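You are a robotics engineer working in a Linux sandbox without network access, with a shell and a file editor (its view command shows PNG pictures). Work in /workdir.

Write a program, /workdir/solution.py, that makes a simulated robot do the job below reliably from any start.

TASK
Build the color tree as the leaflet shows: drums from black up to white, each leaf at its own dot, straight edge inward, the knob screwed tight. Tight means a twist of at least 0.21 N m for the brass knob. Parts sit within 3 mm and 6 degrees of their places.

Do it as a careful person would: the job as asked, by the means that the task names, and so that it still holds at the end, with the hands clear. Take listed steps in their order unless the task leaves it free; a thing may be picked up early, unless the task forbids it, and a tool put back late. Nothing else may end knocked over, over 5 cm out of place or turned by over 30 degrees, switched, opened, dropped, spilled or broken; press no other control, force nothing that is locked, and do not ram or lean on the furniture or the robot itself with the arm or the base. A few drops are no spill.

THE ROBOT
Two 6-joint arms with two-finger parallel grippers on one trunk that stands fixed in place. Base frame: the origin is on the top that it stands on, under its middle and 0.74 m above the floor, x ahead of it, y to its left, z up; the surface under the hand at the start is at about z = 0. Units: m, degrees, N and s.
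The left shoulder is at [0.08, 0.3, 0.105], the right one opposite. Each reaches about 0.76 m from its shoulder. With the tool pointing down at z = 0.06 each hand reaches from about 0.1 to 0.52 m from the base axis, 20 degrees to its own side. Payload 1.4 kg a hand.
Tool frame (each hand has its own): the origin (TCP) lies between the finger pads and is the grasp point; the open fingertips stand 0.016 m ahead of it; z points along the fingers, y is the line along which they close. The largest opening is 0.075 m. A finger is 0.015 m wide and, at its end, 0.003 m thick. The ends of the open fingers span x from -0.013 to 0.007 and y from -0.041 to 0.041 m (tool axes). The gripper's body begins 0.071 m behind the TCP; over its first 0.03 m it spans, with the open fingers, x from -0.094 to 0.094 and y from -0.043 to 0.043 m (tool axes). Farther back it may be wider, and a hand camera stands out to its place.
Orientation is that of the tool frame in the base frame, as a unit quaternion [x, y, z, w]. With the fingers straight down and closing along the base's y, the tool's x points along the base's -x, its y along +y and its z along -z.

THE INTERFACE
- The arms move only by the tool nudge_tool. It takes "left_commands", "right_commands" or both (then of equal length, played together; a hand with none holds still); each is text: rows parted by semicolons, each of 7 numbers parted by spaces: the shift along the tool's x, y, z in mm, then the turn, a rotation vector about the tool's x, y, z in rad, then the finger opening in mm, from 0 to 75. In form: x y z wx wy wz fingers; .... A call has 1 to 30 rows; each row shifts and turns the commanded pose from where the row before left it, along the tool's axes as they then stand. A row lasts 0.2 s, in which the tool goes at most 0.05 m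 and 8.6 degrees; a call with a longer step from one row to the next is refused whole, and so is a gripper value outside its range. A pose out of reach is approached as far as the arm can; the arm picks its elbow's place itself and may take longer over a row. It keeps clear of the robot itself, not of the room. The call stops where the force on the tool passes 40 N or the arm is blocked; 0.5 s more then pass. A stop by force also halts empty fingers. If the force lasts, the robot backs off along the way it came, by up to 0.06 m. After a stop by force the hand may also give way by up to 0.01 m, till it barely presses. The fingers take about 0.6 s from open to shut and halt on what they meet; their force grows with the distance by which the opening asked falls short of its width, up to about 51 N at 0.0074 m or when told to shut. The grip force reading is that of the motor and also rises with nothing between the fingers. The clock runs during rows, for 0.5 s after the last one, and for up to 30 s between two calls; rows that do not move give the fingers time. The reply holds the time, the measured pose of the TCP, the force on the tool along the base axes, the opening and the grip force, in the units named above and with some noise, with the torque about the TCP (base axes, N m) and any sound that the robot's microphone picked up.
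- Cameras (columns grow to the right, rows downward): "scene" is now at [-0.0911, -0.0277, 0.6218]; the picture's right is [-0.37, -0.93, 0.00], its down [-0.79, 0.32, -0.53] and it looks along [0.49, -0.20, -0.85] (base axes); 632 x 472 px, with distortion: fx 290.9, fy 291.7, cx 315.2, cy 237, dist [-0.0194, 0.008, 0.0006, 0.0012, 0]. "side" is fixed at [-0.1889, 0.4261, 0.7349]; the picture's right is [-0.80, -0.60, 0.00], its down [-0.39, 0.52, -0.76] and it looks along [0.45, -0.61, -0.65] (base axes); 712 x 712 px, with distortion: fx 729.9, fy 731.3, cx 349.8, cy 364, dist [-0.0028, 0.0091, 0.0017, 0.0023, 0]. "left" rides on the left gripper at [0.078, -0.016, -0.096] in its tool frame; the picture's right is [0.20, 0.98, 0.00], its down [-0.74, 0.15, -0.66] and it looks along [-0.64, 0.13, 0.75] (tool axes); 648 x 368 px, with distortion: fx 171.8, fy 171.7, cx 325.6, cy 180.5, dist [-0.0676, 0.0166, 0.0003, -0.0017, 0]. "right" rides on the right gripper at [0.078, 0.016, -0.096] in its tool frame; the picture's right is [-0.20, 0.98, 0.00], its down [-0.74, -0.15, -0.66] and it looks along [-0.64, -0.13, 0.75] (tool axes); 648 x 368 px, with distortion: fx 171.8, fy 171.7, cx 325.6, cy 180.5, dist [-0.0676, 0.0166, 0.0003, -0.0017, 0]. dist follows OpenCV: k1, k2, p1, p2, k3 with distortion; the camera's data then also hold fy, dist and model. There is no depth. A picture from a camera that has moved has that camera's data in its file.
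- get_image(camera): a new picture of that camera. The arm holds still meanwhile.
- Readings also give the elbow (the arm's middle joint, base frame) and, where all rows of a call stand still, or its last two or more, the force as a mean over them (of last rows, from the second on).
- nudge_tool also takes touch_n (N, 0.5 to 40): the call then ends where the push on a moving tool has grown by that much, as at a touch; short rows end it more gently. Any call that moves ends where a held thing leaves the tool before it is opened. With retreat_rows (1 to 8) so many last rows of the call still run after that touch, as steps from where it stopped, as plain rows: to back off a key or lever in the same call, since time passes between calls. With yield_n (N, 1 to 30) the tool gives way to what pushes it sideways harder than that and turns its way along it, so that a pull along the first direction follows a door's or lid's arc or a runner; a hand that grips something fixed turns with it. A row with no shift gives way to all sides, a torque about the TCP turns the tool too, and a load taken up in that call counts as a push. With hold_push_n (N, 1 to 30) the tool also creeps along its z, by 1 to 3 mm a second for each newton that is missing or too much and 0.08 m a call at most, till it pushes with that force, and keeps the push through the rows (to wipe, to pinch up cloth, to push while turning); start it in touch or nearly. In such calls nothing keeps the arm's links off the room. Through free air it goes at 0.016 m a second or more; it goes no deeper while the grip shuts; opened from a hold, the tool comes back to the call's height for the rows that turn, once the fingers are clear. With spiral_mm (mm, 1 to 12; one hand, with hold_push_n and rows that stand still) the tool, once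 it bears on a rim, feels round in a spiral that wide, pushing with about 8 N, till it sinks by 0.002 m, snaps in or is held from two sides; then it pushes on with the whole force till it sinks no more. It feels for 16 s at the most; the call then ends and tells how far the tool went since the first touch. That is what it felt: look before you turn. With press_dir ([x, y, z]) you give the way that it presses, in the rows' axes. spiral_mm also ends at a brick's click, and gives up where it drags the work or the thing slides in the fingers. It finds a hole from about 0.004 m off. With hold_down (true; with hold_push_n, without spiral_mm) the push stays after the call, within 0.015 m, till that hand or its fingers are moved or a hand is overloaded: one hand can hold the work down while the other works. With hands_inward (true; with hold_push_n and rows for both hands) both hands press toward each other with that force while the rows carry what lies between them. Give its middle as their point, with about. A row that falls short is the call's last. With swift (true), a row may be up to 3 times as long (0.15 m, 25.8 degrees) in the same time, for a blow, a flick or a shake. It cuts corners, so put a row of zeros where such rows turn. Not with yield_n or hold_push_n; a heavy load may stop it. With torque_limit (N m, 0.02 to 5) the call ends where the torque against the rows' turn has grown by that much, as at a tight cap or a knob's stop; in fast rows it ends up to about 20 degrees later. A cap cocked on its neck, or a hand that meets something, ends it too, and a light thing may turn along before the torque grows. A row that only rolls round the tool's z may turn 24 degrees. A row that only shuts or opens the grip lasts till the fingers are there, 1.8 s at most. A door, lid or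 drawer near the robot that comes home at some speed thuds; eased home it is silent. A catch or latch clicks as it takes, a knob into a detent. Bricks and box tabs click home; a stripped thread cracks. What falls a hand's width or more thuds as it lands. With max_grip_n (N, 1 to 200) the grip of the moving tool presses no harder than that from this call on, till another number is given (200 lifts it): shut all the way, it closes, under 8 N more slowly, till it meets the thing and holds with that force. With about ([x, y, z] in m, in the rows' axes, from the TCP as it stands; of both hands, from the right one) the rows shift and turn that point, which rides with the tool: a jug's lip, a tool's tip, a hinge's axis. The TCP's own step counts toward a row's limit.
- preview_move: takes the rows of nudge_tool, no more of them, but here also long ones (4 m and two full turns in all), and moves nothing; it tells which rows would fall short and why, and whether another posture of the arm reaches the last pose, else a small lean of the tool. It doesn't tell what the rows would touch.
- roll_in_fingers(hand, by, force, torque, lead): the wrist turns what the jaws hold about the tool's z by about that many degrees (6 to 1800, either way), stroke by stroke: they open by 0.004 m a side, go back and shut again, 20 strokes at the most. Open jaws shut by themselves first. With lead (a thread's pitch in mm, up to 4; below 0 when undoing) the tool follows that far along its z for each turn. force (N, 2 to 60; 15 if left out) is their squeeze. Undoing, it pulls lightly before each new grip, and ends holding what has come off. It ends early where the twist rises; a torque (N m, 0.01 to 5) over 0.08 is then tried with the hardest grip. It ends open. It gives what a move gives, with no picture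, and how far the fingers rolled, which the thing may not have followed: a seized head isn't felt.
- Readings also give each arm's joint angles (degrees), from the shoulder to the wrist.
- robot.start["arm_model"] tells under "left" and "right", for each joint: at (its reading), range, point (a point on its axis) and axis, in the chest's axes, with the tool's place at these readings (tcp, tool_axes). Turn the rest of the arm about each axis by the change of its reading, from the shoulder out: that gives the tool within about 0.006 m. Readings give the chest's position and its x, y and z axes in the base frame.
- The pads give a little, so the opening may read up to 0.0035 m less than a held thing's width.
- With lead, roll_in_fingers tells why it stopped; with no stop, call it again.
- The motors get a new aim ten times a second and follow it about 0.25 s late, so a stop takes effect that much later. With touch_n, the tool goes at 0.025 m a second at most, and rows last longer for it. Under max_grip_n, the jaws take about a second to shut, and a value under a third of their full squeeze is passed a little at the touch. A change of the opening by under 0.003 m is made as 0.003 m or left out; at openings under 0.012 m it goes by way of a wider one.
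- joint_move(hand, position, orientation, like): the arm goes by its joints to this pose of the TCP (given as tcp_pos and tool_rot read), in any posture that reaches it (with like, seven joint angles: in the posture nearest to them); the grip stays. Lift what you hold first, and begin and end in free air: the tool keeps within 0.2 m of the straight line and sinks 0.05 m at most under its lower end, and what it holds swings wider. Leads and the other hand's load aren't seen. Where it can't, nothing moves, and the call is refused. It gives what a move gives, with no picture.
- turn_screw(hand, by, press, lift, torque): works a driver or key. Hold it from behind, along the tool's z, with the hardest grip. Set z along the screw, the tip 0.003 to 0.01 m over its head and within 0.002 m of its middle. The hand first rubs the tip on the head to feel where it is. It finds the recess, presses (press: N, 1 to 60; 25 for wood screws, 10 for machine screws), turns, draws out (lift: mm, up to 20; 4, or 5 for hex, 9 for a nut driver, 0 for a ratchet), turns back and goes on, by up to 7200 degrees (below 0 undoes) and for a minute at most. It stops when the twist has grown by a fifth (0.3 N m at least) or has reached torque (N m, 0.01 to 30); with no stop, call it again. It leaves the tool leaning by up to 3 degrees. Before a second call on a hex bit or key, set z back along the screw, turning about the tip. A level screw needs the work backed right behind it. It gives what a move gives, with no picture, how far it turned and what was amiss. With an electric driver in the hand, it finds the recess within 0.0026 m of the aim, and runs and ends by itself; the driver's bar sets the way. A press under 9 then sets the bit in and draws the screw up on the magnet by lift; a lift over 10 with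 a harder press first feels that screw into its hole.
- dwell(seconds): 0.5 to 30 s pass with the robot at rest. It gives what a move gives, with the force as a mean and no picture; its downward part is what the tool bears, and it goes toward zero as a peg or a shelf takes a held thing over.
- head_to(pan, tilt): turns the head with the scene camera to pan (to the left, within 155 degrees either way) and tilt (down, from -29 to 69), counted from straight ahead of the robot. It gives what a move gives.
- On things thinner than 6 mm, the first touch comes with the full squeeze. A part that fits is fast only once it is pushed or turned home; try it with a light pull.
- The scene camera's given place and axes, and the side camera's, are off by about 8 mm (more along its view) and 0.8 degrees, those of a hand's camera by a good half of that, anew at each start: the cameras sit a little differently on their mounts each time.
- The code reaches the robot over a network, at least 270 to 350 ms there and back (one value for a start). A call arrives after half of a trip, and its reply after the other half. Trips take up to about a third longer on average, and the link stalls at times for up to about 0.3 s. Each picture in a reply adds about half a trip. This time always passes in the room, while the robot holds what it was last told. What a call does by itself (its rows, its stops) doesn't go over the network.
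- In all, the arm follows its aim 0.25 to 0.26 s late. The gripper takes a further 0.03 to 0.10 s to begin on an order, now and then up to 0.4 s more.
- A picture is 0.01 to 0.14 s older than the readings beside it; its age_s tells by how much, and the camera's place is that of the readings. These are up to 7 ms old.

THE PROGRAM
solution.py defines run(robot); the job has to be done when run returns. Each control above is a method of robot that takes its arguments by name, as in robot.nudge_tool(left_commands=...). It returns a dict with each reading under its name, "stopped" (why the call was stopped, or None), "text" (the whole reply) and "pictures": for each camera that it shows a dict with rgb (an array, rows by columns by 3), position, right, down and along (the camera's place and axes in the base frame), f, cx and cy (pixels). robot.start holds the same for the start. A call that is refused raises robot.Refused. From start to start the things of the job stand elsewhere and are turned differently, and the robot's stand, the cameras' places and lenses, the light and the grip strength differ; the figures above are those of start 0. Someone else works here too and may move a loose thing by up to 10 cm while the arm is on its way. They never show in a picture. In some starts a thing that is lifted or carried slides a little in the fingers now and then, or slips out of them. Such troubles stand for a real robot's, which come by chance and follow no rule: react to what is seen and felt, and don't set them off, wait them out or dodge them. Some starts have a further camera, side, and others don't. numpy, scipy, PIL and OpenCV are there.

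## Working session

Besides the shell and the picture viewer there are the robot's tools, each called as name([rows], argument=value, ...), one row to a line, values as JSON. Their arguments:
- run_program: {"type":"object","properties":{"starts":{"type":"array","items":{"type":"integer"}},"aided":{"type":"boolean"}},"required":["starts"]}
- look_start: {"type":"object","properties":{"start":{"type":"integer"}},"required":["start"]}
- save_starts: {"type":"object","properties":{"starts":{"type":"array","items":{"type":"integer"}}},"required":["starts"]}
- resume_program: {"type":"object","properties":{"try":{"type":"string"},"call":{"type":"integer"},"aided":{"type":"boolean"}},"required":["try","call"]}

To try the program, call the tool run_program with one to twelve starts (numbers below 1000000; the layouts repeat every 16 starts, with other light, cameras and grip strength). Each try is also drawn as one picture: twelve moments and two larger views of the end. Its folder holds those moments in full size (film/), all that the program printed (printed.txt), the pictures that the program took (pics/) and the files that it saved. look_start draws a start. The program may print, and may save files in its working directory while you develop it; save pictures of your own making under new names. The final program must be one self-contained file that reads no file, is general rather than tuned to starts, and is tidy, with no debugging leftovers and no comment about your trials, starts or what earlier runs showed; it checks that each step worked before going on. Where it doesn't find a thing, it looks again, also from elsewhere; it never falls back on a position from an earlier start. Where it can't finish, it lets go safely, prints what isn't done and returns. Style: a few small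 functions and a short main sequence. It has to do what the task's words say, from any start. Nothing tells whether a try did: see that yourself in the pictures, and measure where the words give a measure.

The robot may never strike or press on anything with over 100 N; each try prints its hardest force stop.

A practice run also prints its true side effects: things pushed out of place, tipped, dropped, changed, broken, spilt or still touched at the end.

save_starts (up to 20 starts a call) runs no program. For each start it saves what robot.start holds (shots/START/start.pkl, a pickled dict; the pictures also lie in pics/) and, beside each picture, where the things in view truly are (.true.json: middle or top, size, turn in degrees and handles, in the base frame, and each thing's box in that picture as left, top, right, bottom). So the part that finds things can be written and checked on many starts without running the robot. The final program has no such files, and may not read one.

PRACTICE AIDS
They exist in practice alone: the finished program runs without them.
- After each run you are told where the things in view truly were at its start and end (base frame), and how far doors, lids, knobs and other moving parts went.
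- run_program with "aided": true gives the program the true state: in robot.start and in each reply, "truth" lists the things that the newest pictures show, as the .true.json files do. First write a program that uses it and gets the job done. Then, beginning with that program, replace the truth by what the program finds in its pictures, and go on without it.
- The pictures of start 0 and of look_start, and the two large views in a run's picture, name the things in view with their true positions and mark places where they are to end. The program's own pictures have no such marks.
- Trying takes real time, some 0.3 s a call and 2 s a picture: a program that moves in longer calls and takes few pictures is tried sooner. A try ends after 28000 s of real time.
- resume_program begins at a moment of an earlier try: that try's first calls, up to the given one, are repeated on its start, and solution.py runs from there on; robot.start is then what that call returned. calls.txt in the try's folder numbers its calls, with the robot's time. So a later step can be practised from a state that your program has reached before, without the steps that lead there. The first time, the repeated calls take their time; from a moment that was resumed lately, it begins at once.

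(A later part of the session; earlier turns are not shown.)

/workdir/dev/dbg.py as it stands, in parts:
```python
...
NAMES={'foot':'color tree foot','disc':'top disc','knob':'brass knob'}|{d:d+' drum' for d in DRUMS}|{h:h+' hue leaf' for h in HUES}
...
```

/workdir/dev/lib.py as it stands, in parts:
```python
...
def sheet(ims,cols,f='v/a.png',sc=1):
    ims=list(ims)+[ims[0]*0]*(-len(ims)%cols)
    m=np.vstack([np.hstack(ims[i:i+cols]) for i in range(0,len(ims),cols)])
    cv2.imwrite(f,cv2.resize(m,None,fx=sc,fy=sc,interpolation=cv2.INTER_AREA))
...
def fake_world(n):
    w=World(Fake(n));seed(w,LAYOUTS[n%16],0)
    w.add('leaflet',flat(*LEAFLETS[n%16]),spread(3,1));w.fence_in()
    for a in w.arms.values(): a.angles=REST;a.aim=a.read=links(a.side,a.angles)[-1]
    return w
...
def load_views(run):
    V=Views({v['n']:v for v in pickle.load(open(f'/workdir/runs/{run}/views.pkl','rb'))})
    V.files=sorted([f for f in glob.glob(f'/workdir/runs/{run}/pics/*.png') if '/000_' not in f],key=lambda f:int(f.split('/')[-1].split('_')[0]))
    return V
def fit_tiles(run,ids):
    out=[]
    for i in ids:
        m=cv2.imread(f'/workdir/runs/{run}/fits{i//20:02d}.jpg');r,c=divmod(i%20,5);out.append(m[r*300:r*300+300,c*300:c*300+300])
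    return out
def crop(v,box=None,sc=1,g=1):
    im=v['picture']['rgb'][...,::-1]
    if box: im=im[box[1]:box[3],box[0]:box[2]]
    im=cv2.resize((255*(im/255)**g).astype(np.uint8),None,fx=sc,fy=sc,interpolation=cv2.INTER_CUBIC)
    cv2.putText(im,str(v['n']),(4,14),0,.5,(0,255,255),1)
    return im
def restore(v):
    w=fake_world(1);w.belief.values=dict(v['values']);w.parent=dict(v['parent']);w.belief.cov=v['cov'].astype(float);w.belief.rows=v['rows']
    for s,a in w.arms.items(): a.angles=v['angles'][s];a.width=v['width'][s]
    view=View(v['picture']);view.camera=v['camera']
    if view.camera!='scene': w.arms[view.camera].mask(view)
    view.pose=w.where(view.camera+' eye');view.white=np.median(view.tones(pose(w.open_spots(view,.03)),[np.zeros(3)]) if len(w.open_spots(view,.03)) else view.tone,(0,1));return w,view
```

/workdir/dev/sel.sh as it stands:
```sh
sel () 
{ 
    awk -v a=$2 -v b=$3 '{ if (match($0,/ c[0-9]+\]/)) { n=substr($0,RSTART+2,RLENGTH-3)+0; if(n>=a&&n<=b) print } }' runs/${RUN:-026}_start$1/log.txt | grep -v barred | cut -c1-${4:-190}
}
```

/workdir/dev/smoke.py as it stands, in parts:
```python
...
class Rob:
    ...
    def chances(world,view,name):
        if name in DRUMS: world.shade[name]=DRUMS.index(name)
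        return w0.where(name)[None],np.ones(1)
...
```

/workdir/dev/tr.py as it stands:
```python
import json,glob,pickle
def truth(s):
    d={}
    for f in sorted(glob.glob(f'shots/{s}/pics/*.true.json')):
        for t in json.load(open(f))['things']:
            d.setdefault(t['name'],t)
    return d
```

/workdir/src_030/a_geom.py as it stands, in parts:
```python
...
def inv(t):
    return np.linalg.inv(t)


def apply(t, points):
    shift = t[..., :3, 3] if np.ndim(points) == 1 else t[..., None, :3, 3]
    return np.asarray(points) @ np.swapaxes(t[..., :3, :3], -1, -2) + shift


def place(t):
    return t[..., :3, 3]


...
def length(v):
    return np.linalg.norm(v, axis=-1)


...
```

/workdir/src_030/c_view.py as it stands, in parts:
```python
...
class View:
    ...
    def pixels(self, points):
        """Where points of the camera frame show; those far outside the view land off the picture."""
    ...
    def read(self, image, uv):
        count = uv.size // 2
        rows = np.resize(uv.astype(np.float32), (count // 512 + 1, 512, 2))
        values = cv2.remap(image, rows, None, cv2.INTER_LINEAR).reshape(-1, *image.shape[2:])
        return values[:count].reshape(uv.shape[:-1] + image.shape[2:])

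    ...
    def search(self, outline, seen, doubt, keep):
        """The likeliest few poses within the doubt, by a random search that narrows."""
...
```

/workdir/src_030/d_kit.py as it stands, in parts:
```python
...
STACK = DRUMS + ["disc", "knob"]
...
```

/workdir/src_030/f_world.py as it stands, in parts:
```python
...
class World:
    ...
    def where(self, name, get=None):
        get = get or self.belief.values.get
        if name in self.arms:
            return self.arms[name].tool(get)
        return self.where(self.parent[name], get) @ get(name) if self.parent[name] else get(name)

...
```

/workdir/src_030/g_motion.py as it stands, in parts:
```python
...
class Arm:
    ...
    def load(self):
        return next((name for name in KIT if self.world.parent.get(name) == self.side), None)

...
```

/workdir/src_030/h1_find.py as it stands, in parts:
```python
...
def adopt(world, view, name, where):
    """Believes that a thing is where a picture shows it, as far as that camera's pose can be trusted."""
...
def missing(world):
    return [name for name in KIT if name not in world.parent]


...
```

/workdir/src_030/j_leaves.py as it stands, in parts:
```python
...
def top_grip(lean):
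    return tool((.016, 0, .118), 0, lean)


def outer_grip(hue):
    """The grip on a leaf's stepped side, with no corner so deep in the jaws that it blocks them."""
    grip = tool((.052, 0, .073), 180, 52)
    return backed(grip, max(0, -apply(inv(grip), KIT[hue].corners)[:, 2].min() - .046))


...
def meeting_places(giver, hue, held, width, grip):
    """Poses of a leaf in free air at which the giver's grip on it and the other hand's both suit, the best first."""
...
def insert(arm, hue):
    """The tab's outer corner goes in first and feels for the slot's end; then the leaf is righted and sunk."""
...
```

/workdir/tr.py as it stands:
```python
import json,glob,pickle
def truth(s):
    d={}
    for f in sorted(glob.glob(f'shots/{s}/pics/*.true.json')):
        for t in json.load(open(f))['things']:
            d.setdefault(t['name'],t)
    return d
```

```bash
cd /workdir; . dev/sel.sh; RUN=030 sel 100 535 568 200 | head -90
```

```text
[1348s c535]      right at [ 209. -308.   73.] err [ 1.   1.7 -0.1] 0.5 F [-0.6 -0.1  0.2] M [-0.01, 0.01, -0.03] w 0.052 0.000
[1348s c536]   fit #422 187 r knob 0.47/48  inn [-0.5  0.1 -0.9 -0.  -0.   0. ]  vs truth [ 8.5  2.2 -0.9]  tilt 0
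[1348s c536] expect knob 0.475
[1352s c537]      right at [ 205. -319.   39.] err [-0.5  1.1 -1.1] 0.5 F [ 0.1  0.2 -0.5] M [0.03, -0.01, 0.0] w 0.052 0.000
[1352s c538]   fit #423 188 r knob 0.43/48  inn [ 0.1 -0.5 -0.6  0.  -0.   0. ]  vs truth [ 8.9  2.9 -0.7]  tilt 0
[1352s c538] expect knob 0.432
[1356s c539]      right at [ 203. -328.   17.] err [-0.4 -0.5  0.4] 0.3 F [ 0.6  0.2 -1.6] M [-0.03, -0.01, 0.0] w 0.052 0.100
[1356s c540]   fit #424 189 r knob 0.40/48  inn [-0.2 -0.6  0.   0.1  0.1 -0. ]  vs truth [ 9.5  3.2 -0. ]  tilt 0
[1356s c540] expect knob 0.401
[1358s c541]      right at [ 204. -328.   17.] err [0.3 0.3 0.1] 0.2 F [-0.6  0.4  0.1] M [-0.01, -0.03, -0.03] w 0.031 57.800
[1358s c541] hold knob 0.031
[1358s c542]   fit #425 190 r knob 0.53/29  inn [-0.5  0.1  0.3 -0.  -0.2 -0. ]  vs truth [10.2  3.8  0.3]  tilt 0
[1360s c543]      right at [ 205. -317.   65.] err [-1.6 -0.3 -4.3] 0.4 F [ 0.5 -0.2 -2.1] M [0.02, -0.02, -0.01] w 0.031 57.800
[1362s c544]      right at [ 223. -303.   91.] err [-133.4 -243.4 -127.8] 123.4 F [-1.2 -1.1 -1.9] M [0.0, -0.02, 0.01] w 0.000 44.900
[1362s c544]   ! right [] stopped in row 5 (right hand): the held thing left the tool; the comma
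[1362s c544] TROUBLE the knob slipped out of the fingers
[1362s c545]   find knob 0.45 next -0.41 [ 240. -314.    0.] 92.000
[1362s c545]   fit #426 191 r knob 0.56/48  inn [ 0.   0.3 -0.2 -0.  -0.   0. ]  vs truth [ 7.7  2.  -0.2]  tilt 180
[1362s c545] carry knob 1.191 right 20 -94.435
[1367s c546]      right at [ 234. -296.   73.] err [-0.9 -0.  -0.4] 0.3 F [-0.2 -0.1 -1.6] M [-0.02, 0.02, 0.03] w 0.052 0.000
[1367s c547]   fit #427 192 r knob 0.58/49  inn [-0.2 -0.  -0.4  0.  -0.1  0. ]  vs truth [ 7.8  1.8 -0.4]  tilt 180
[1367s c547] expect knob 0.582
[1371s c548]      right at [ 233. -307.   40.] err [-0.2  0.2 -0.2] 0.2 F [ 0.6 -0.1 -0.1] M [0.03, -0.01, 0.01] w 0.052 0.000
[1371s c549]   fit #428 193 r knob 0.50/48  inn [ 0.5 -0.6 -0.1  0.  -0.   0. ]  vs truth [ 8.4  2.5 -0.2]  tilt 180
[1371s c549] expect knob 0.502
[1374s c550]      right at [ 233. -315.   17.] err [1.  0.  0.2] 0.2 F [-0.5 -0.4 -0.5] M [0.0, -0.01, 0.01] w 0.052 0.000
[1374s c551]   fit #429 194 r knob 0.51/48  inn [-0.2 -0.7  0.2  0.   0.  -0. ]  vs truth [9.  2.2 0.1]  tilt 180
[1374s c551] expect knob 0.507
[1377s c552]      right at [ 233. -314.   17.] err [0.2 0.4 0. ] 0.1 F [-0.6  0.6  0.3] M [-0.01, -0.03, 0.0] w 0.030 57.700
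[1377s c552] hold knob 0.030
[1377s c553]   fit #430 195 r knob 0.65/28  inn [-0.1  0.   0.2 -0.  -0.1 -0. ]  vs truth [9.  2.7 0.1]  tilt 180
[1379s c554]      right at [ 233. -304.   63.] err [-1.9 -1.5 -6.2] 0.9 F [-0.6 -0.6 -2.4] M [-0.01, -0.05, 0.0] w 0.030 57.500
[1386s c555]      right at [353. -60. 213.] err [-1.5  0.  -5. ] 1.4 F [-0.7  0.2 -1. ] M [0.02, -0.02, -0.06] w 0.030 58.300
[1388s c556]      right at [354. -60. 215.] err [-0.6 -0.4 -1.1] 0.4 F [ 0.2 -0.6 -1.8] M [-0.01, 0.01, 0.04] w 0.030 58.100
[1388s c557]   fit #431 196 r foot 0.36/17  inn [ 1.1  0.4 -0.3  0.  -0.1 -0.2]  vs truth [ 0.7  5.6 -0.7] [ 0.  -0.1  2.2] tilt 0
[1388s c557]   fit #432 196 r disc 0.24/55  inn [ 0.1  0.7 -0.1  0.1 -0.1 -0. ]  vs truth [ 0.6  6.1 -0.5]  tilt 0
[1388s c557]   fit #433 196 r yellow 0.41/33  inn [-0.1 -0.1  0.1 -0.3 -0.   0.1]  vs truth [1.9 6.  0. ] [-0.4 -0.5  1.8] tilt 1
[1388s c557]   fit #434 196 r green 0.38/57  inn [ 0.2  0.7 -0.1  0.1  0.2  0. ]  vs truth [ 2.   6.6 -1.1] [-0.   0.1  2.4] tilt 1
[1388s c557]   fit #435 196 r teal 0.49/29  inn [ 0.1 -0.  -0.  -0.1  0.  -0. ]  vs truth [ 1.2  7.3 -0.8] [ 0.2 -0.2  2.3] tilt 1
[1388s c557]   fit #436 196 r blue 0.42/22  inn [-0.  -0.1 -0.  -0.   0.1 -0.1]  vs truth [ 0.9  7.2 -0.8] [ 0.2 -0.2  2.4] tilt 1
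[1388s c557]   fit 196 r purple 0.00/0
[1388s c557]   fit #437 196 r pink 0.29/31  inn [ 0.  -0.1 -0.   0.  -0.  -0.1]  vs truth [ 0.3  6.6 -1.3] [ 0.4 -0.8  2.3] tilt 1
[1388s c557]   fit #438 196 r red 0.67/45  inn [-0.1 -0.3  0.2  0.   0.1 -0.2]  vs truth [ 1.3  5.7 -0.2] [-0.  -0.2  2.3] tilt 0
[1388s c557]   fit #439 196 r orange 0.33/36  inn [-0.1  0.  -0.1 -0.3 -0.2 -0. ]  vs truth [ 1.4  5.7 -0.1] [-0.1 -0.4  1.7] tilt 0
[1388s c557] expect foot 0.396
[1388s c557]   fit #440 196 r knob 0.62/28  inn [ 0.5 -0.1 -0.2 -0.  -0.4  0. ]  vs truth [ 3.9  7.5 -1.4]  tilt 179
[1392s c558]      right at [353. -61. 192.] err [-0.5 -0.6 -4.6] 0.8 F [-1.3 -1.1 -2.8] M [0.01, -0.01, 0.02] w 0.030 58.000
[1392s c559]   fit #441 197 r foot 0.32/18  inn [ 0.5 -0.1 -0.1 -0.  -0.  -0. ]  vs truth [ 0.8  6.1 -0.5] [-0.  -0.   2.3] tilt 0
[1392s c559]   fit #442 197 r disc 0.26/43  inn [ 0.1  0.5  0.2  0.  -0.1 -0. ]  vs truth [ 0.5  6.  -0.2]  tilt 0
[1392s c559]   fit #443 197 r yellow 0.32/40  inn [-0.1  0.1  0.  -0.1 -0.   0.1]  vs truth [ 2.   5.9 -0. ] [-0.3 -0.5  1.8] tilt 1
[1392s c559]   fit #444 197 r green 0.40/55  inn [ 0.1  0.2  0.1  0.   0.1 -0.1]  vs truth [ 1.7  6.6 -0.9] [-0.   0.1  2.3] tilt 1
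[1392s c559]   fit #445 197 r teal 0.49/29  inn [ 0.  -0.   0.  -0.1  0.1 -0. ]  vs truth [ 1.2  7.3 -0.8] [ 0.1 -0.1  2.3] tilt 1
[1392s c559]   fit 197 r blue 0.00/0
[1392s c559]   fit 197 r purple 0.00/0
[1392s c559]   fit #446 197 r pink 0.37/29  inn [ 0.1 -0.1  0.1 -0.   0.1 -0. ]  vs truth [ 0.3  6.6 -1.2] [ 0.4 -0.7  2.4] tilt 1
[1392s c559]   fit #447 197 r red 0.65/41  inn [ 0.2 -0.1  0.2  0.1  0.1 -0.1]  vs truth [ 1.1  5.7 -0.2] [ 0.  -0.2  2.3] tilt 0
[1392s c559]   fit #448 197 r orange 0.30/47  inn [-0.   0.  -0.  -0.2 -0.  -0.1]  vs truth [ 1.4  5.7 -0.1] [-0.1 -0.4  1.7] tilt 0
[1392s c559] expect foot 0.390
[1392s c559]   fit #449 197 r knob 0.55/28  inn [ 0.2 -0.1 -0.   0.  -0.1  0. ]  vs truth [ 3.2  7.1 -0.7]  tilt 179
[1396s c560]      right at [354. -61. 195.] err [ 0.4 -0.3 -0.7] 0.3 F [0.7 0.1 0. ] M [-0.05, 0.02, -0.03] w 0.030 57.900
[1399s c561]      right at [353. -61. 190.] err [0.3 0.2 8.1] 1.6 F [ 0.2 -0.1  2.3] M [-0.02, 0.01, 0.01] w 0.030 58.300
[1399s c561] onto knob [  0.7   0.3 171.7   1.3  -0.3 174.7]
[1399s c561] missed rod knob [  0.7   0.3 171.7   1.3  -0.3 174.7]
[1402s c562]      right at [354. -60. 203.] err [ 0.2  0.2 -0.2] 0.2 F [-2.1 -1.7 -3.8] M [0.0, -0.03, 0.01] w 0.030 57.600
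[1402s c563]   fit #450 198 r foot 0.31/16  inn [ 0.2 -0.3 -0.1 -0.  -0.  -0. ]  vs truth [ 0.8  6.4 -0.5] [-0.  -0.   2.3] tilt 0
[1402s c563]   fit #451 198 r disc 0.23/49  inn [-0.   0.1 -0.2  0.1 -0.  -0. ]  vs truth [ 0.4  6.3 -0.7]  tilt 0
[1402s c563]   fit #452 198 r yellow 0.38/34  inn [-0.1 -0.1  0.  -0.1  0.   0. ]  vs truth [1.8 6.  0. ] [-0.4 -0.4  1.7] tilt 1
[1402s c563]   fit #453 198 r green 0.41/56  inn [-0.1  0.5  0.1  0.   0.  -0. ]  vs truth [ 2.   6.7 -1. ] [-0.   0.   2.3] tilt 1
[1402s c563]   fit #454 198 r teal 0.51/33  inn [-0.2  0.1  0.1  0.  -0.1  0. ]  vs truth [ 1.   7.5 -0.7] [ 0.2 -0.3  2.3] tilt 1
[1402s c563]   fit #455 198 r blue 0.43/17  inn [-0.1  0.1 -0.  -0.   0.1  0. ]  vs truth [ 0.7  7.2 -0.8] [ 0.2 -0.1  2.4] tilt 1
[1402s c563]   fit 198 r purple 0.00/0
[1402s c563]   fit #456 198 r pink 0.40/30  inn [ 0. -0.  0. -0.  0. -0.]  vs truth [ 0.2  6.5 -1.3] [ 0.4 -0.7  2.4] tilt 1
[1402s c563]   fit #457 198 r red 0.59/43  inn [-0.1 -0.2  0.2  0.1  0.1 -0.1]  vs truth [ 1.3  5.6 -0.2] [-0.  -0.1  2.3] tilt 0
[1402s c563]   fit #458 198 r orange 0.30/39  inn [-0.1 -0.   0.  -0.1  0.   0. ]  vs truth [ 1.4  5.8 -0.1] [-0.1 -0.3  1.7] tilt 0
[1402s c563] expect foot 0.395
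[1402s c563]   fit #459 198 r knob 0.66/28  inn [-0.1 -0.1  0.1 -0.  -0.2  0. ]  vs truth [ 3.1  6.9 -0.7]  tilt 179
[1406s c564]      right at [353. -61. 196.] err [-0.3 -0.7 -0.9] 0.3 F [ 1.6  1.9 -0.5] M [-0.06, 0.06, -0.02] w 0.030 58.100
[1406s c565]   fit #460 199 r foot 0.33/17  inn [ 0.2 -0.3 -0.1 -0.  -0.  -0. ]  vs truth [ 0.7  6.4 -0.6] [-0.  -0.   2.2] tilt 0
[1406s c565]   fit #461 199 r disc 0.21/45  inn [ 0.   0.3 -0.1  0.1 -0.  -0. ]  vs truth [ 0.4  6.1 -0.6]  tilt 0
[1406s c565]   fit #462 199 r yellow 0.35/39  inn [-0.1 -0.1  0.1 -0.1 -0.1  0.2]  vs truth [1.8 6.  0. ] [-0.3 -0.5  1.9] tilt 1
[1406s c565]   fit #463 199 r green 0.43/56  inn [ 0.   0.2  0.1  0.   0.  -0.1]  vs truth [ 1.8  6.6 -1. ] [-0.   0.   2.1] tilt 1
[1406s c565]   fit #464 199 r teal 0.41/33  inn [-0.2  0.   0.1  0.   0.  -0. ]  vs truth [ 0.9  7.5 -0.7] [ 0.2 -0.2  2.2] tilt 1
[1406s c565]   fit #465 199 r blue 0.55/9 BAD inn [-0.2 -0.  -0.2  0.   0.1  0. ]  vs truth [ 0.6  7.2 -1. ] [ 0.2 -0.1  2.4] tilt 1
[1406s c565]   fit 199 r purple 0.00/0
[1406s c565]   fit #466 199 r pink 0.35/29  inn [ 0.  0.  0. -0.  0. -0.]  vs truth [ 0.2  6.5 -1.3] [ 0.4 -0.7  2.4] tilt 1
[1406s c565]   fit #467 199 r red 0.63/42  inn [ 0.1 -0.1  0.1  0.   0.1 -0.1]  vs truth [ 1.1  5.7 -0.2] [-0.1 -0.2  2.3] tilt 0
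[1406s c565]   fit #468 199 r orange 0.27/46  inn [-0.  -0.2 -0.  -0.1 -0.  -0. ]  vs truth [ 1.3  5.9 -0.1] [-0.1 -0.4  1.7] tilt 0
[1406s c565] expect foot 0.381
[1406s c565]   fit #469 199 r knob 0.57/28  inn [-0.  -0.1  0.1 -0.  -0.   0. ]  vs truth [ 2.8  7.4 -0.8]  tilt 179
[1410s c566]      right at [354. -59. 196.] err [0.3 0.6 0.5] 0.2 F [-0.2 -0.4 -1.6] M [0.02, 0.03, -0.03] w 0.030 57.500
```

```bash
cd /workdir; cat > dev/t67.py <<'EOF'
from lib import *
V=load_views('030_start100');ims=[]
for n in (187,188,189,190,191,192,193,194,195,196):
    v=V[n];w,view=restore(v)
    p=place(w.where('knob')) if 'knob' in w.parent else np.array([.24,-.314,0])
    uv=view.pixels(apply(inv(view.pose),p+.009*Z)).round().astype(int)
    ims.append(crop(v,(uv[0]-35,max(uv[1]-35,0),uv[0]+35,max(uv[1]-35,0)+70),4))
sheet(ims,5)
EOF
python3 dev/t67.py; . dev/sel.sh; RUN=030 sel 96 560 722 170 | grep "disc\|foot .*truth" | grep -v expect | head -70
```

```text
[1446s c565]   fit #450 186 l foot 0.34/34  inn [-0.7 -0.3 -0.1 -0.  -0.   0.1]  vs truth [ 2.8  7.8 -0.5] [-0.  -0.   2.3] tilt 0
[1452s c566] carry disc 1.318 right 20 21.313
[1462s c569]   fit #455 187 r disc 0.37/58  inn [-2.9 -0.2  2.2 -0.1  0.3 -0. ]  vs truth [-9.4  8.1  2.2]  tilt 0
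[1466s c571]   fit #456 188 r disc 0.38/58  inn [ 1.  -0.6  1.8 -0.1  0.2  0. ]  vs truth [-10.7   7.8   1.8]  tilt 0
[1469s c573]   fit #457 189 r disc 0.39/57  inn [ 0.  -0.1  1.3 -0.   0.   0. ]  vs truth [-10.4   7.9   1.4]  tilt 0
[1474s c575] hold disc 0.054
[1474s c576]   fit #458 190 r disc 0.41/43  inn [-0.  -0.1  0.9 -0.   0.1  0. ]  vs truth [-11.    7.8   0.6]  tilt 0
[1482s c579]   fit #459 191 r foot 0.12/13 BAD inn [-0.1  0.7 -0.   0.1  0.   0. ]  vs truth [ 2.7  6.9 -0.5] [0.  0.  2.3] tilt 0
[1482s c579]   fit #468 191 r disc 0.43/43  inn [-0.9 -0.   0.9  0.1  0.7 -0. ]  vs truth [ 5.1  5.9 -1.6]  tilt 1
[1486s c581]   fit #469 192 r foot 0.17/14 BAD inn [-0.2 -0.1 -0.  -0.   0.  -0. ]  vs truth [ 2.5  7.5 -0.5] [-0.   0.   2.2] tilt 0
[1486s c581]   fit #478 192 r disc 0.40/43  inn [-0.1 -0.2 -0.1  0.1  0.5  0. ]  vs truth [ 5.2  6.9 -1.4]  tilt 0
[1494s c583] onto disc [   1.6   -0.5  171.3   -1.1   -0.3 -166.9]
[1494s c583] missed rod disc [   1.6   -0.5  171.3   -1.1   -0.3 -166.9]
[1497s c585]   fit #479 193 r foot 0.07/12 BAD inn [-0.1  0.1 -0.   0.   0.   0. ]  vs truth [ 2.5  7.3 -0.5] [ 0.  -0.   2.2] tilt 0
[1497s c585]   fit #488 193 r disc 0.42/42  inn [-0.2 -0.1  0.3 -0.   0.   0. ]  vs truth [ 4.8  6.6 -1.4]  tilt 1
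[1501s c587]   fit #489 194 r foot 0.13/13 BAD inn [-0.1  0.2 -0.   0.   0.   0. ]  vs truth [ 2.5  7.3 -0.5] [ 0.  -0.   2.2] tilt 0
[1501s c587]   fit #498 194 r disc 0.41/43  inn [ 0.  -0.  -0.1  0.1  0.  -0. ]  vs truth [ 5.1  6.6 -1.3]  tilt 1
[1509s c589] onto disc [   0.8    0.2  171.5   -0.5   -0.1 -167.1]
[1509s c589] missed rod disc [   0.8    0.2  171.5   -0.5   -0.1 -167.1]
[1512s c591]   fit #499 195 r foot 0.00/11 BAD inn [ 0.  0. -0.  0.  0.  0.]  vs truth [ 2.4  7.4 -0.5] [-0.  -0.   2.2] tilt 0
[1512s c591]   fit #508 195 r disc 0.42/42  inn [-0.4  0.   0.3  0.   0.1 -0. ]  vs truth [ 4.4  6.2 -1.7]  tilt 1
[1516s c593]   fit #509 196 r foot 0.12/13 BAD inn [-0.1  0.2 -0.   0.   0.   0. ]  vs truth [ 2.6  7.2 -0.5] [0.  0.  2.2] tilt 0
[1516s c593]   fit #518 196 r disc 0.41/43  inn [ 0.3  0.  -0.3  0.1 -0.  -0. ]  vs truth [ 5.4  6.8 -1.9]  tilt 0
[1523s c595] onto disc [   2.3   -0.   171.5   -0.9    0.7 -167.3]
[1523s c595] missed rod disc [   2.3   -0.   171.5   -0.9    0.7 -167.3]
[1526s c597]   fit #519 197 r foot 0.00/11 BAD inn [-0.  0.  0.  0.  0.  0.]  vs truth [ 2.4  7.4 -0.5] [-0.  -0.   2.2] tilt 0
[1526s c597]   fit #528 197 r disc 0.43/42  inn [-0.2 -0.1  0.1  0.   0.1 -0. ]  vs truth [ 5.1  6.5 -1.9]  tilt 1
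[1530s c599]   fit #529 198 r foot 0.06/12 BAD inn [-0.1  0.2 -0.   0.   0.   0. ]  vs truth [ 2.6  7.2 -0.5] [0.  0.  2.2] tilt 0
[1530s c599]   fit #538 198 r disc 0.40/42  inn [ 0.  0.  0.  0. -0. -0.]  vs truth [ 4.6  6.8 -1.7]  tilt 1
[1538s c601] onto disc [   2.1    0.3  171.6   -1.1    0.  -166.8]
[1538s c601] missed rod disc [   2.1    0.3  171.6   -1.1    0.  -166.8]
[1541s c603]   fit #539 199 r foot 0.00/11 BAD inn [-0.  0.  0.  0.  0.  0.]  vs truth [ 2.4  7.4 -0.5] [-0.  -0.   2.2] tilt 0
[1541s c603]   fit #548 199 r disc 0.44/42  inn [-0.1  0.   0.1 -0.  -0.1  0. ]  vs truth [ 4.6  6.7 -1. ]  tilt 1
[1545s c605]   fit #549 200 r foot 0.11/13 BAD inn [-0.3  0.  -0.1  0.   0.   0. ]  vs truth [ 2.7  7.5 -0.5] [-0.   0.   2.2] tilt 0
[1545s c605]   fit #558 200 r disc 0.42/43  inn [ 0.3  0.  -0.3  0.1 -0.1 -0. ]  vs truth [ 4.7  7.4 -2.1]  tilt 1
[1553s c607] onto disc [   1.8    0.9  171.6   -1.6   -0.3 -166.8]
[1553s c607] missed rod disc [   1.8    0.9  171.6   -1.6   -0.3 -166.8]
[1556s c609]   fit #559 201 r foot 0.00/11 BAD inn [-0. -0.  0. -0.  0. -0.]  vs truth [ 2.4  7.4 -0.5] [-0.  -0.   2.2] tilt 0
[1556s c609]   fit #568 201 r disc 0.41/43  inn [-0.2 -0.   0.1  0.   0.  -0. ]  vs truth [ 5.3  7.  -1.4]  tilt 1
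[1560s c611]   fit #569 202 r foot 0.11/13 BAD inn [-0.1  0.4 -0.   0.   0.   0. ]  vs truth [ 2.6  7.1 -0.5] [0.  0.  2.2] tilt 0
[1560s c611]   fit #578 202 r disc 0.42/43  inn [ 0.2  0.1 -0.2  0.1 -0.  -0. ]  vs truth [ 5.3  7.4 -1.4]  tilt 1
[1567s c613] onto disc [   1.3    0.9  171.6   -0.6   -0.7 -166.9]
[1567s c613] missed rod disc [   1.3    0.9  171.6   -0.6   -0.7 -166.9]
[1570s c614] TROUBLE the disc does not go onto the rod
[1575s c617]   fit #579 203 r foot 0.00/11 BAD inn [-0.  0. -0.  0.  0.  0.]  vs truth [ 2.4  7.4 -0.5] [-0.  -0.   2.1] tilt 0
[1575s c617]   fit #588 203 r disc 0.44/42  inn [-0.3 -0.   0.3 -0.  -0.2  0. ]  vs truth [ 4.8  6.3 -1.4]  tilt 1
[1579s c619]   fit #589 204 r foot 0.13/13 BAD inn [ 0.1  0.2  0.   0.  -0.   0. ]  vs truth [ 2.4  7.2 -0.5] [ 0.  -0.   2.2] tilt 0
[1579s c619]   fit #598 204 r disc 0.43/43  inn [ 0.2  0.  -0.2  0.   0.  -0. ]  vs truth [ 5.4  6.6 -1.2]  tilt 1
[1587s c621] onto disc [   0.8    0.7  171.5   -1.2    0.1 -167.2]
[1587s c621] missed rod disc [   0.8    0.7  171.5   -1.2    0.1 -167.2]
[1590s c623]   fit #599 205 r foot 0.12/13 BAD inn [ 0.   0.4 -0.   0.   0.   0. ]  vs truth [ 2.5  7.1 -0.5] [ 0.  -0.   2.2] tilt 0
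[1590s c623]   fit #608 205 r disc 0.47/43  inn [ 0.1 -0.  -0.1 -0.  -0.1 -0. ]  vs truth [ 5.1  6.6 -2. ]  tilt 1
[1594s c625]   fit #609 206 r foot 0.10/13 BAD inn [-0.1  0.4 -0.   0.   0.   0. ]  vs truth [ 2.6  7.  -0.5] [0.  0.  2.2] tilt 0
[1594s c625]   fit #618 206 r disc 0.41/43  inn [ 0.1  0.  -0.1  0.1 -0.1 -0. ]  vs truth [ 5.5  6.2 -2.3]  tilt 0
[1601s c627] onto disc [   1.1   -0.3  171.3   -0.7    0.1 -166.6]
[1601s c627] missed rod disc [   1.1   -0.3  171.3   -0.7    0.1 -166.6]
[1604s c629]   fit #619 207 r foot 0.13/13 BAD inn [-0.   0.2 -0.   0.   0.   0. ]  vs truth [ 2.5  7.2 -0.5] [ 0.  -0.   2.2] tilt 0
[1604s c629]   fit #628 207 r disc 0.46/43  inn [-0.3  0.1  0.3 -0.   0.  -0. ]  vs truth [ 4.6  7.  -1.5]  tilt 0
[1608s c631]   fit #629 208 r foot 0.12/13 BAD inn [-0.   0.3 -0.   0.   0.   0. ]  vs truth [ 2.5  7.1 -0.5] [ 0.  -0.   2.2] tilt 0
[1608s c631]   fit #638 208 r disc 0.47/43  inn [-0.   0.   0.   0.1  0.1 -0. ]  vs truth [ 5.4  6.8 -1.1]  tilt 1
[1616s c633] onto disc [   1.4   -0.2  171.5   -0.9    0.5 -167.1]
[1616s c633] missed rod disc [   1.4   -0.2  171.5   -0.9    0.5 -167.1]
[1619s c635]   fit #639 209 r foot 0.07/12 BAD inn [ 0.1 -0.1  0.  -0.  -0.  -0. ]  vs truth [ 2.3  7.5 -0.5] [-0.  -0.   2.1] tilt 0
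[1619s c635]   fit #648 209 r disc 0.47/43  inn [-0.2 -0.   0.1  0.   0.2 -0. ]  vs truth [ 4.3  7.1 -1.2]  tilt 1
[1623s c637]   fit #649 210 r foot 0.12/13 BAD inn [-0.   0.5 -0.   0.   0.   0. ]  vs truth [ 2.6  7.  -0.5] [ 0.  -0.   2.2] tilt 0
[1623s c637]   fit #658 210 r disc 0.44/43  inn [ 0.1  0.  -0.1  0.1 -0.1 -0. ]  vs truth [ 4.8  6.7 -1.9]  tilt 1
[1630s c639] onto disc [   2.2    0.4  171.5   -1.5    0.  -166.9]
[1630s c639] missed rod disc [   2.2    0.4  171.5   -1.5    0.  -166.9]
[1634s c641]   fit #659 211 r foot 0.00/11 BAD inn [ 0.  0. -0.  0. -0.  0.]  vs truth [ 2.4  7.4 -0.5] [-0.  -0.   2.1] tilt 0
[1634s c641]   fit #668 211 r disc 0.46/43  inn [-0.1 -0.   0.1  0.   0.  -0. ]  vs truth [ 4.9  6.5 -1.7]  tilt 1
```

View /workdir/v/a.png

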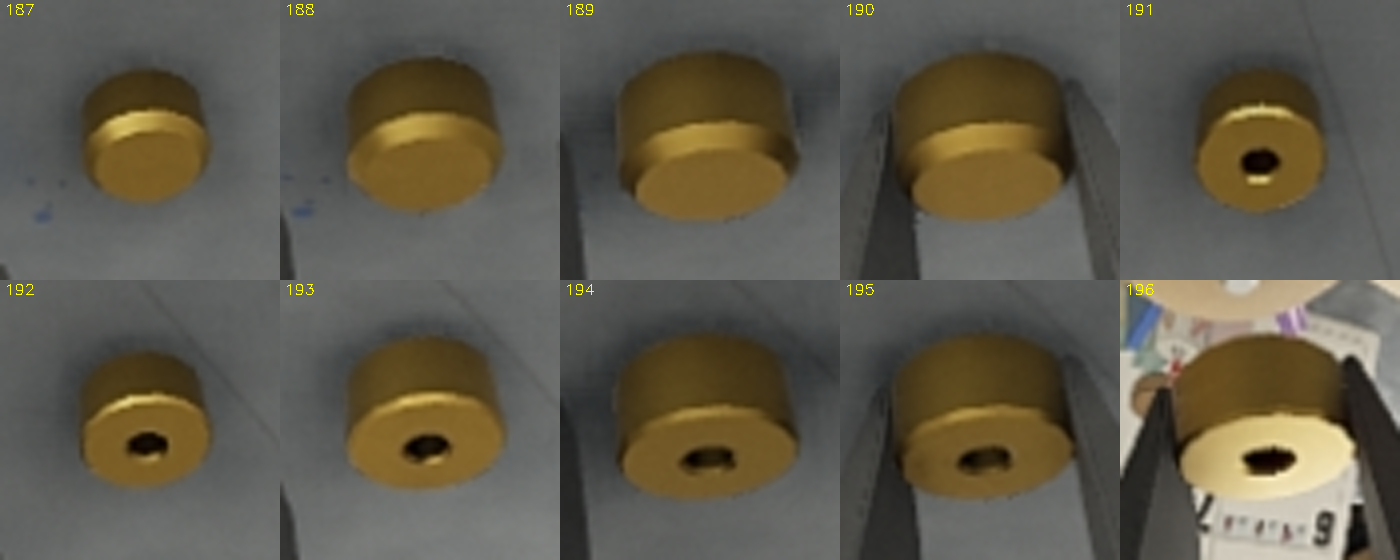

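```bash
cd /workdir; cat > dev/t68.py <<'EOF'
from lib import *
import resource,tracemalloc
rss=lambda:resource.getrusage(0).ru_maxrss//1024
print('base',rss())
V=load_views('030_start81');v=V[1];del V
w,view=restore(v);view.truth={};print('loaded',rss(),missing(w))
tracemalloc.start()
for name in missing(w):
    tracemalloc.reset_peak();poses,sc=chances(w,view,name);a=tracemalloc.get_traced_memory()[1]>>20
    tracemalloc.reset_peak()
    if sc.max(initial=0)>0: adopt(w,view,name,poses[sc.argmax()])
    print(name,a,tracemalloc.get_traced_memory()[1]>>20,rss())
w=fake_world(1);arm=w.arms['left']
tracemalloc.reset_peak();meeting_places(arm,'teal',top_grip(42),.003,outer_grip('teal'));print('meet',tracemalloc.get_traced_memory()[1]>>20,rss())
EOF
python3 dev/t68.py
```

```text
base 92
loaded 125 ['foot', 'leaflet', 'first holder', 'second holder', 'disc', 'knob', 'black', 'dark grey', 'light grey', 'white']
foot 194 12 318
leaflet 117 16 318
first holder 288 14 435
second holder 278 12 435
disc 483 12 662
knob 477 12 672
black 468 10 672
dark grey 467 10 672
light grey 462 10 672
white 463 10 672
meet 104 672
```

```bash
cd /workdir; cat > dev/t69.py <<'EOF'
"""aim error at the rod: (believed - true) of part relative to foot, in the tool's level axes (forward, sideways)"""
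from lib import *
import re
out={}
for run in sorted(glob.glob('runs/030_start*')+glob.glob('runs/026_start*')):
    try: V=pickle.load(open(run+'/views.pkl','rb'))
    except Exception: continue
    done={}
    for v in V:
        for n in STACK:
            s=v['parent'].get(n)
            if s==v['camera'] and NAMES[n] in v['truth'] and NAMES['foot'] in v['truth'] and 'foot' in v['where']:
                b=place(v['where'][n])-place(v['where']['foot'])
                if length(b[:2])<.01 and b[2]>.17:
                    t=np.array(v['truth'][NAMES[n]][:3])-v['truth'][NAMES['foot']][:3]
                    T=v['where'][s];side=T[:3,1];fw=np.cross(side,Z)
                    done.setdefault(n,[]).append([(b-t)@fw*1000,(b-t)@side*1000,t@fw*1000,t@side*1000])
    for n,e in done.items(): out.setdefault(n,[]).append((run[5:],len(e),e[0]))
for n,rows in out.items():
    e=np.array([r[2] for r in rows]);print(n,len(e),'mean',e.mean(0).round(1),'sd',e.std(0).round(1))
    if n in('disc','knob'): print('   ',[(r[0][-3:],r[1],*np.round(r[2][:2],1).tolist()) for r in rows])
EOF
python3 dev/t69.py | cut -c1-900
```

```text
black 21 mean [ 1.9  0.1 -2.2 -0.2] sd [0.9 1.9 1.2 1.3]
dark grey 22 mean [ 1.8 -0.2 -2.1  0.4] sd [1.4 1.9 1.7 1.6]
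light grey 22 mean [ 1.3 -0.7 -1.1  0.5] sd [0.8 1.5 1.1 1.4]
white 21 mean [ 1.7 -0.3 -1.7  0.6] sd [1.  2.1 1.3 1.3]
disc 18 mean [ 0.5  0.2 -0.7  0.3] sd [1.4 1.7 1.5 1.4]
    [('t80', 4, 2.0, -2.6), ('t82', 2, -0.1, -1.7), ('t86', 2, 0.4, 2.1), ('t88', 2, -2.1, 1.2), ('t92', 4, 2.2, -1.5), ('t93', 2, -0.5, 2.3), ('t94', 2, -0.0, 1.3), ('100', 2, 2.3, 1.2), ('102', 2, 0.6, 0.4), ('103', 2, 1.9, -0.8), ('104', 2, -1.2, 0.1), ('107', 2, -1.2, 2.5), ('t81', 2, -0.6, 1.7), ('t85', 2, -0.0, 1.1), ('t90', 2, 1.2, -0.5), ('t95', 4, 2.9, 0.8), ('t96', 38, 2.2, -4.0), ('t99', 2, -0.3, 1.0)]
knob 18 mean [-0.3 -1.  -1.4  0.6] sd [1.3 1.1 1.1 1.3]
    [('t80', 2, -1.0, -1.8), ('t82', 4, -0.7, -0.3), ('t86', 2, 1.7, -1.3), ('t88', 2, -1.8, -1.3), ('t92', 2, 1.6, -0.5), ('t93', 2, -1.6, -0.4), ('t94', 2, -0.1, 0.7), ('100', 48, 1.6, -1.7), ('102', 2, -0.9, -2.7), ('103', 2, 1.9, -0.6), ('104', 2, -1.1, -1.5), ('107', 2, -1.5, -2.5), ('t81', 2, -1.5, -1.1), ('t85', 2, -0.3, 0.1), ('t90', 2, -1.8, -0.6), ('t95', 2, 1.0, 1.1), ('t96', 2, -0.9, -2.6), ('t99', 4, -0.4, -1.8)]
```

```bash
cd /workdir; python3 - <<'EOF'
import sys;sys.path.insert(0,'dev')
from lib import *
import re
ims=[]
for run in ('030_start96','030_start95','030_start103','030_start81'):
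    L=open(f'runs/{run}/log.txt').read().split('\n')
    k=[i for i,l in enumerate(L) if 'onto disc' in l][0]
    ids=[int(re.search(r'#(\d+)',l).group(1)) for l in L[:k] if re.search(r'fit #\d+ \d+ . disc',l)][-3:]
    ims+=fit_tiles(run,ids)
sheet(ims,6)
EOF
```

```text
(no output)
```

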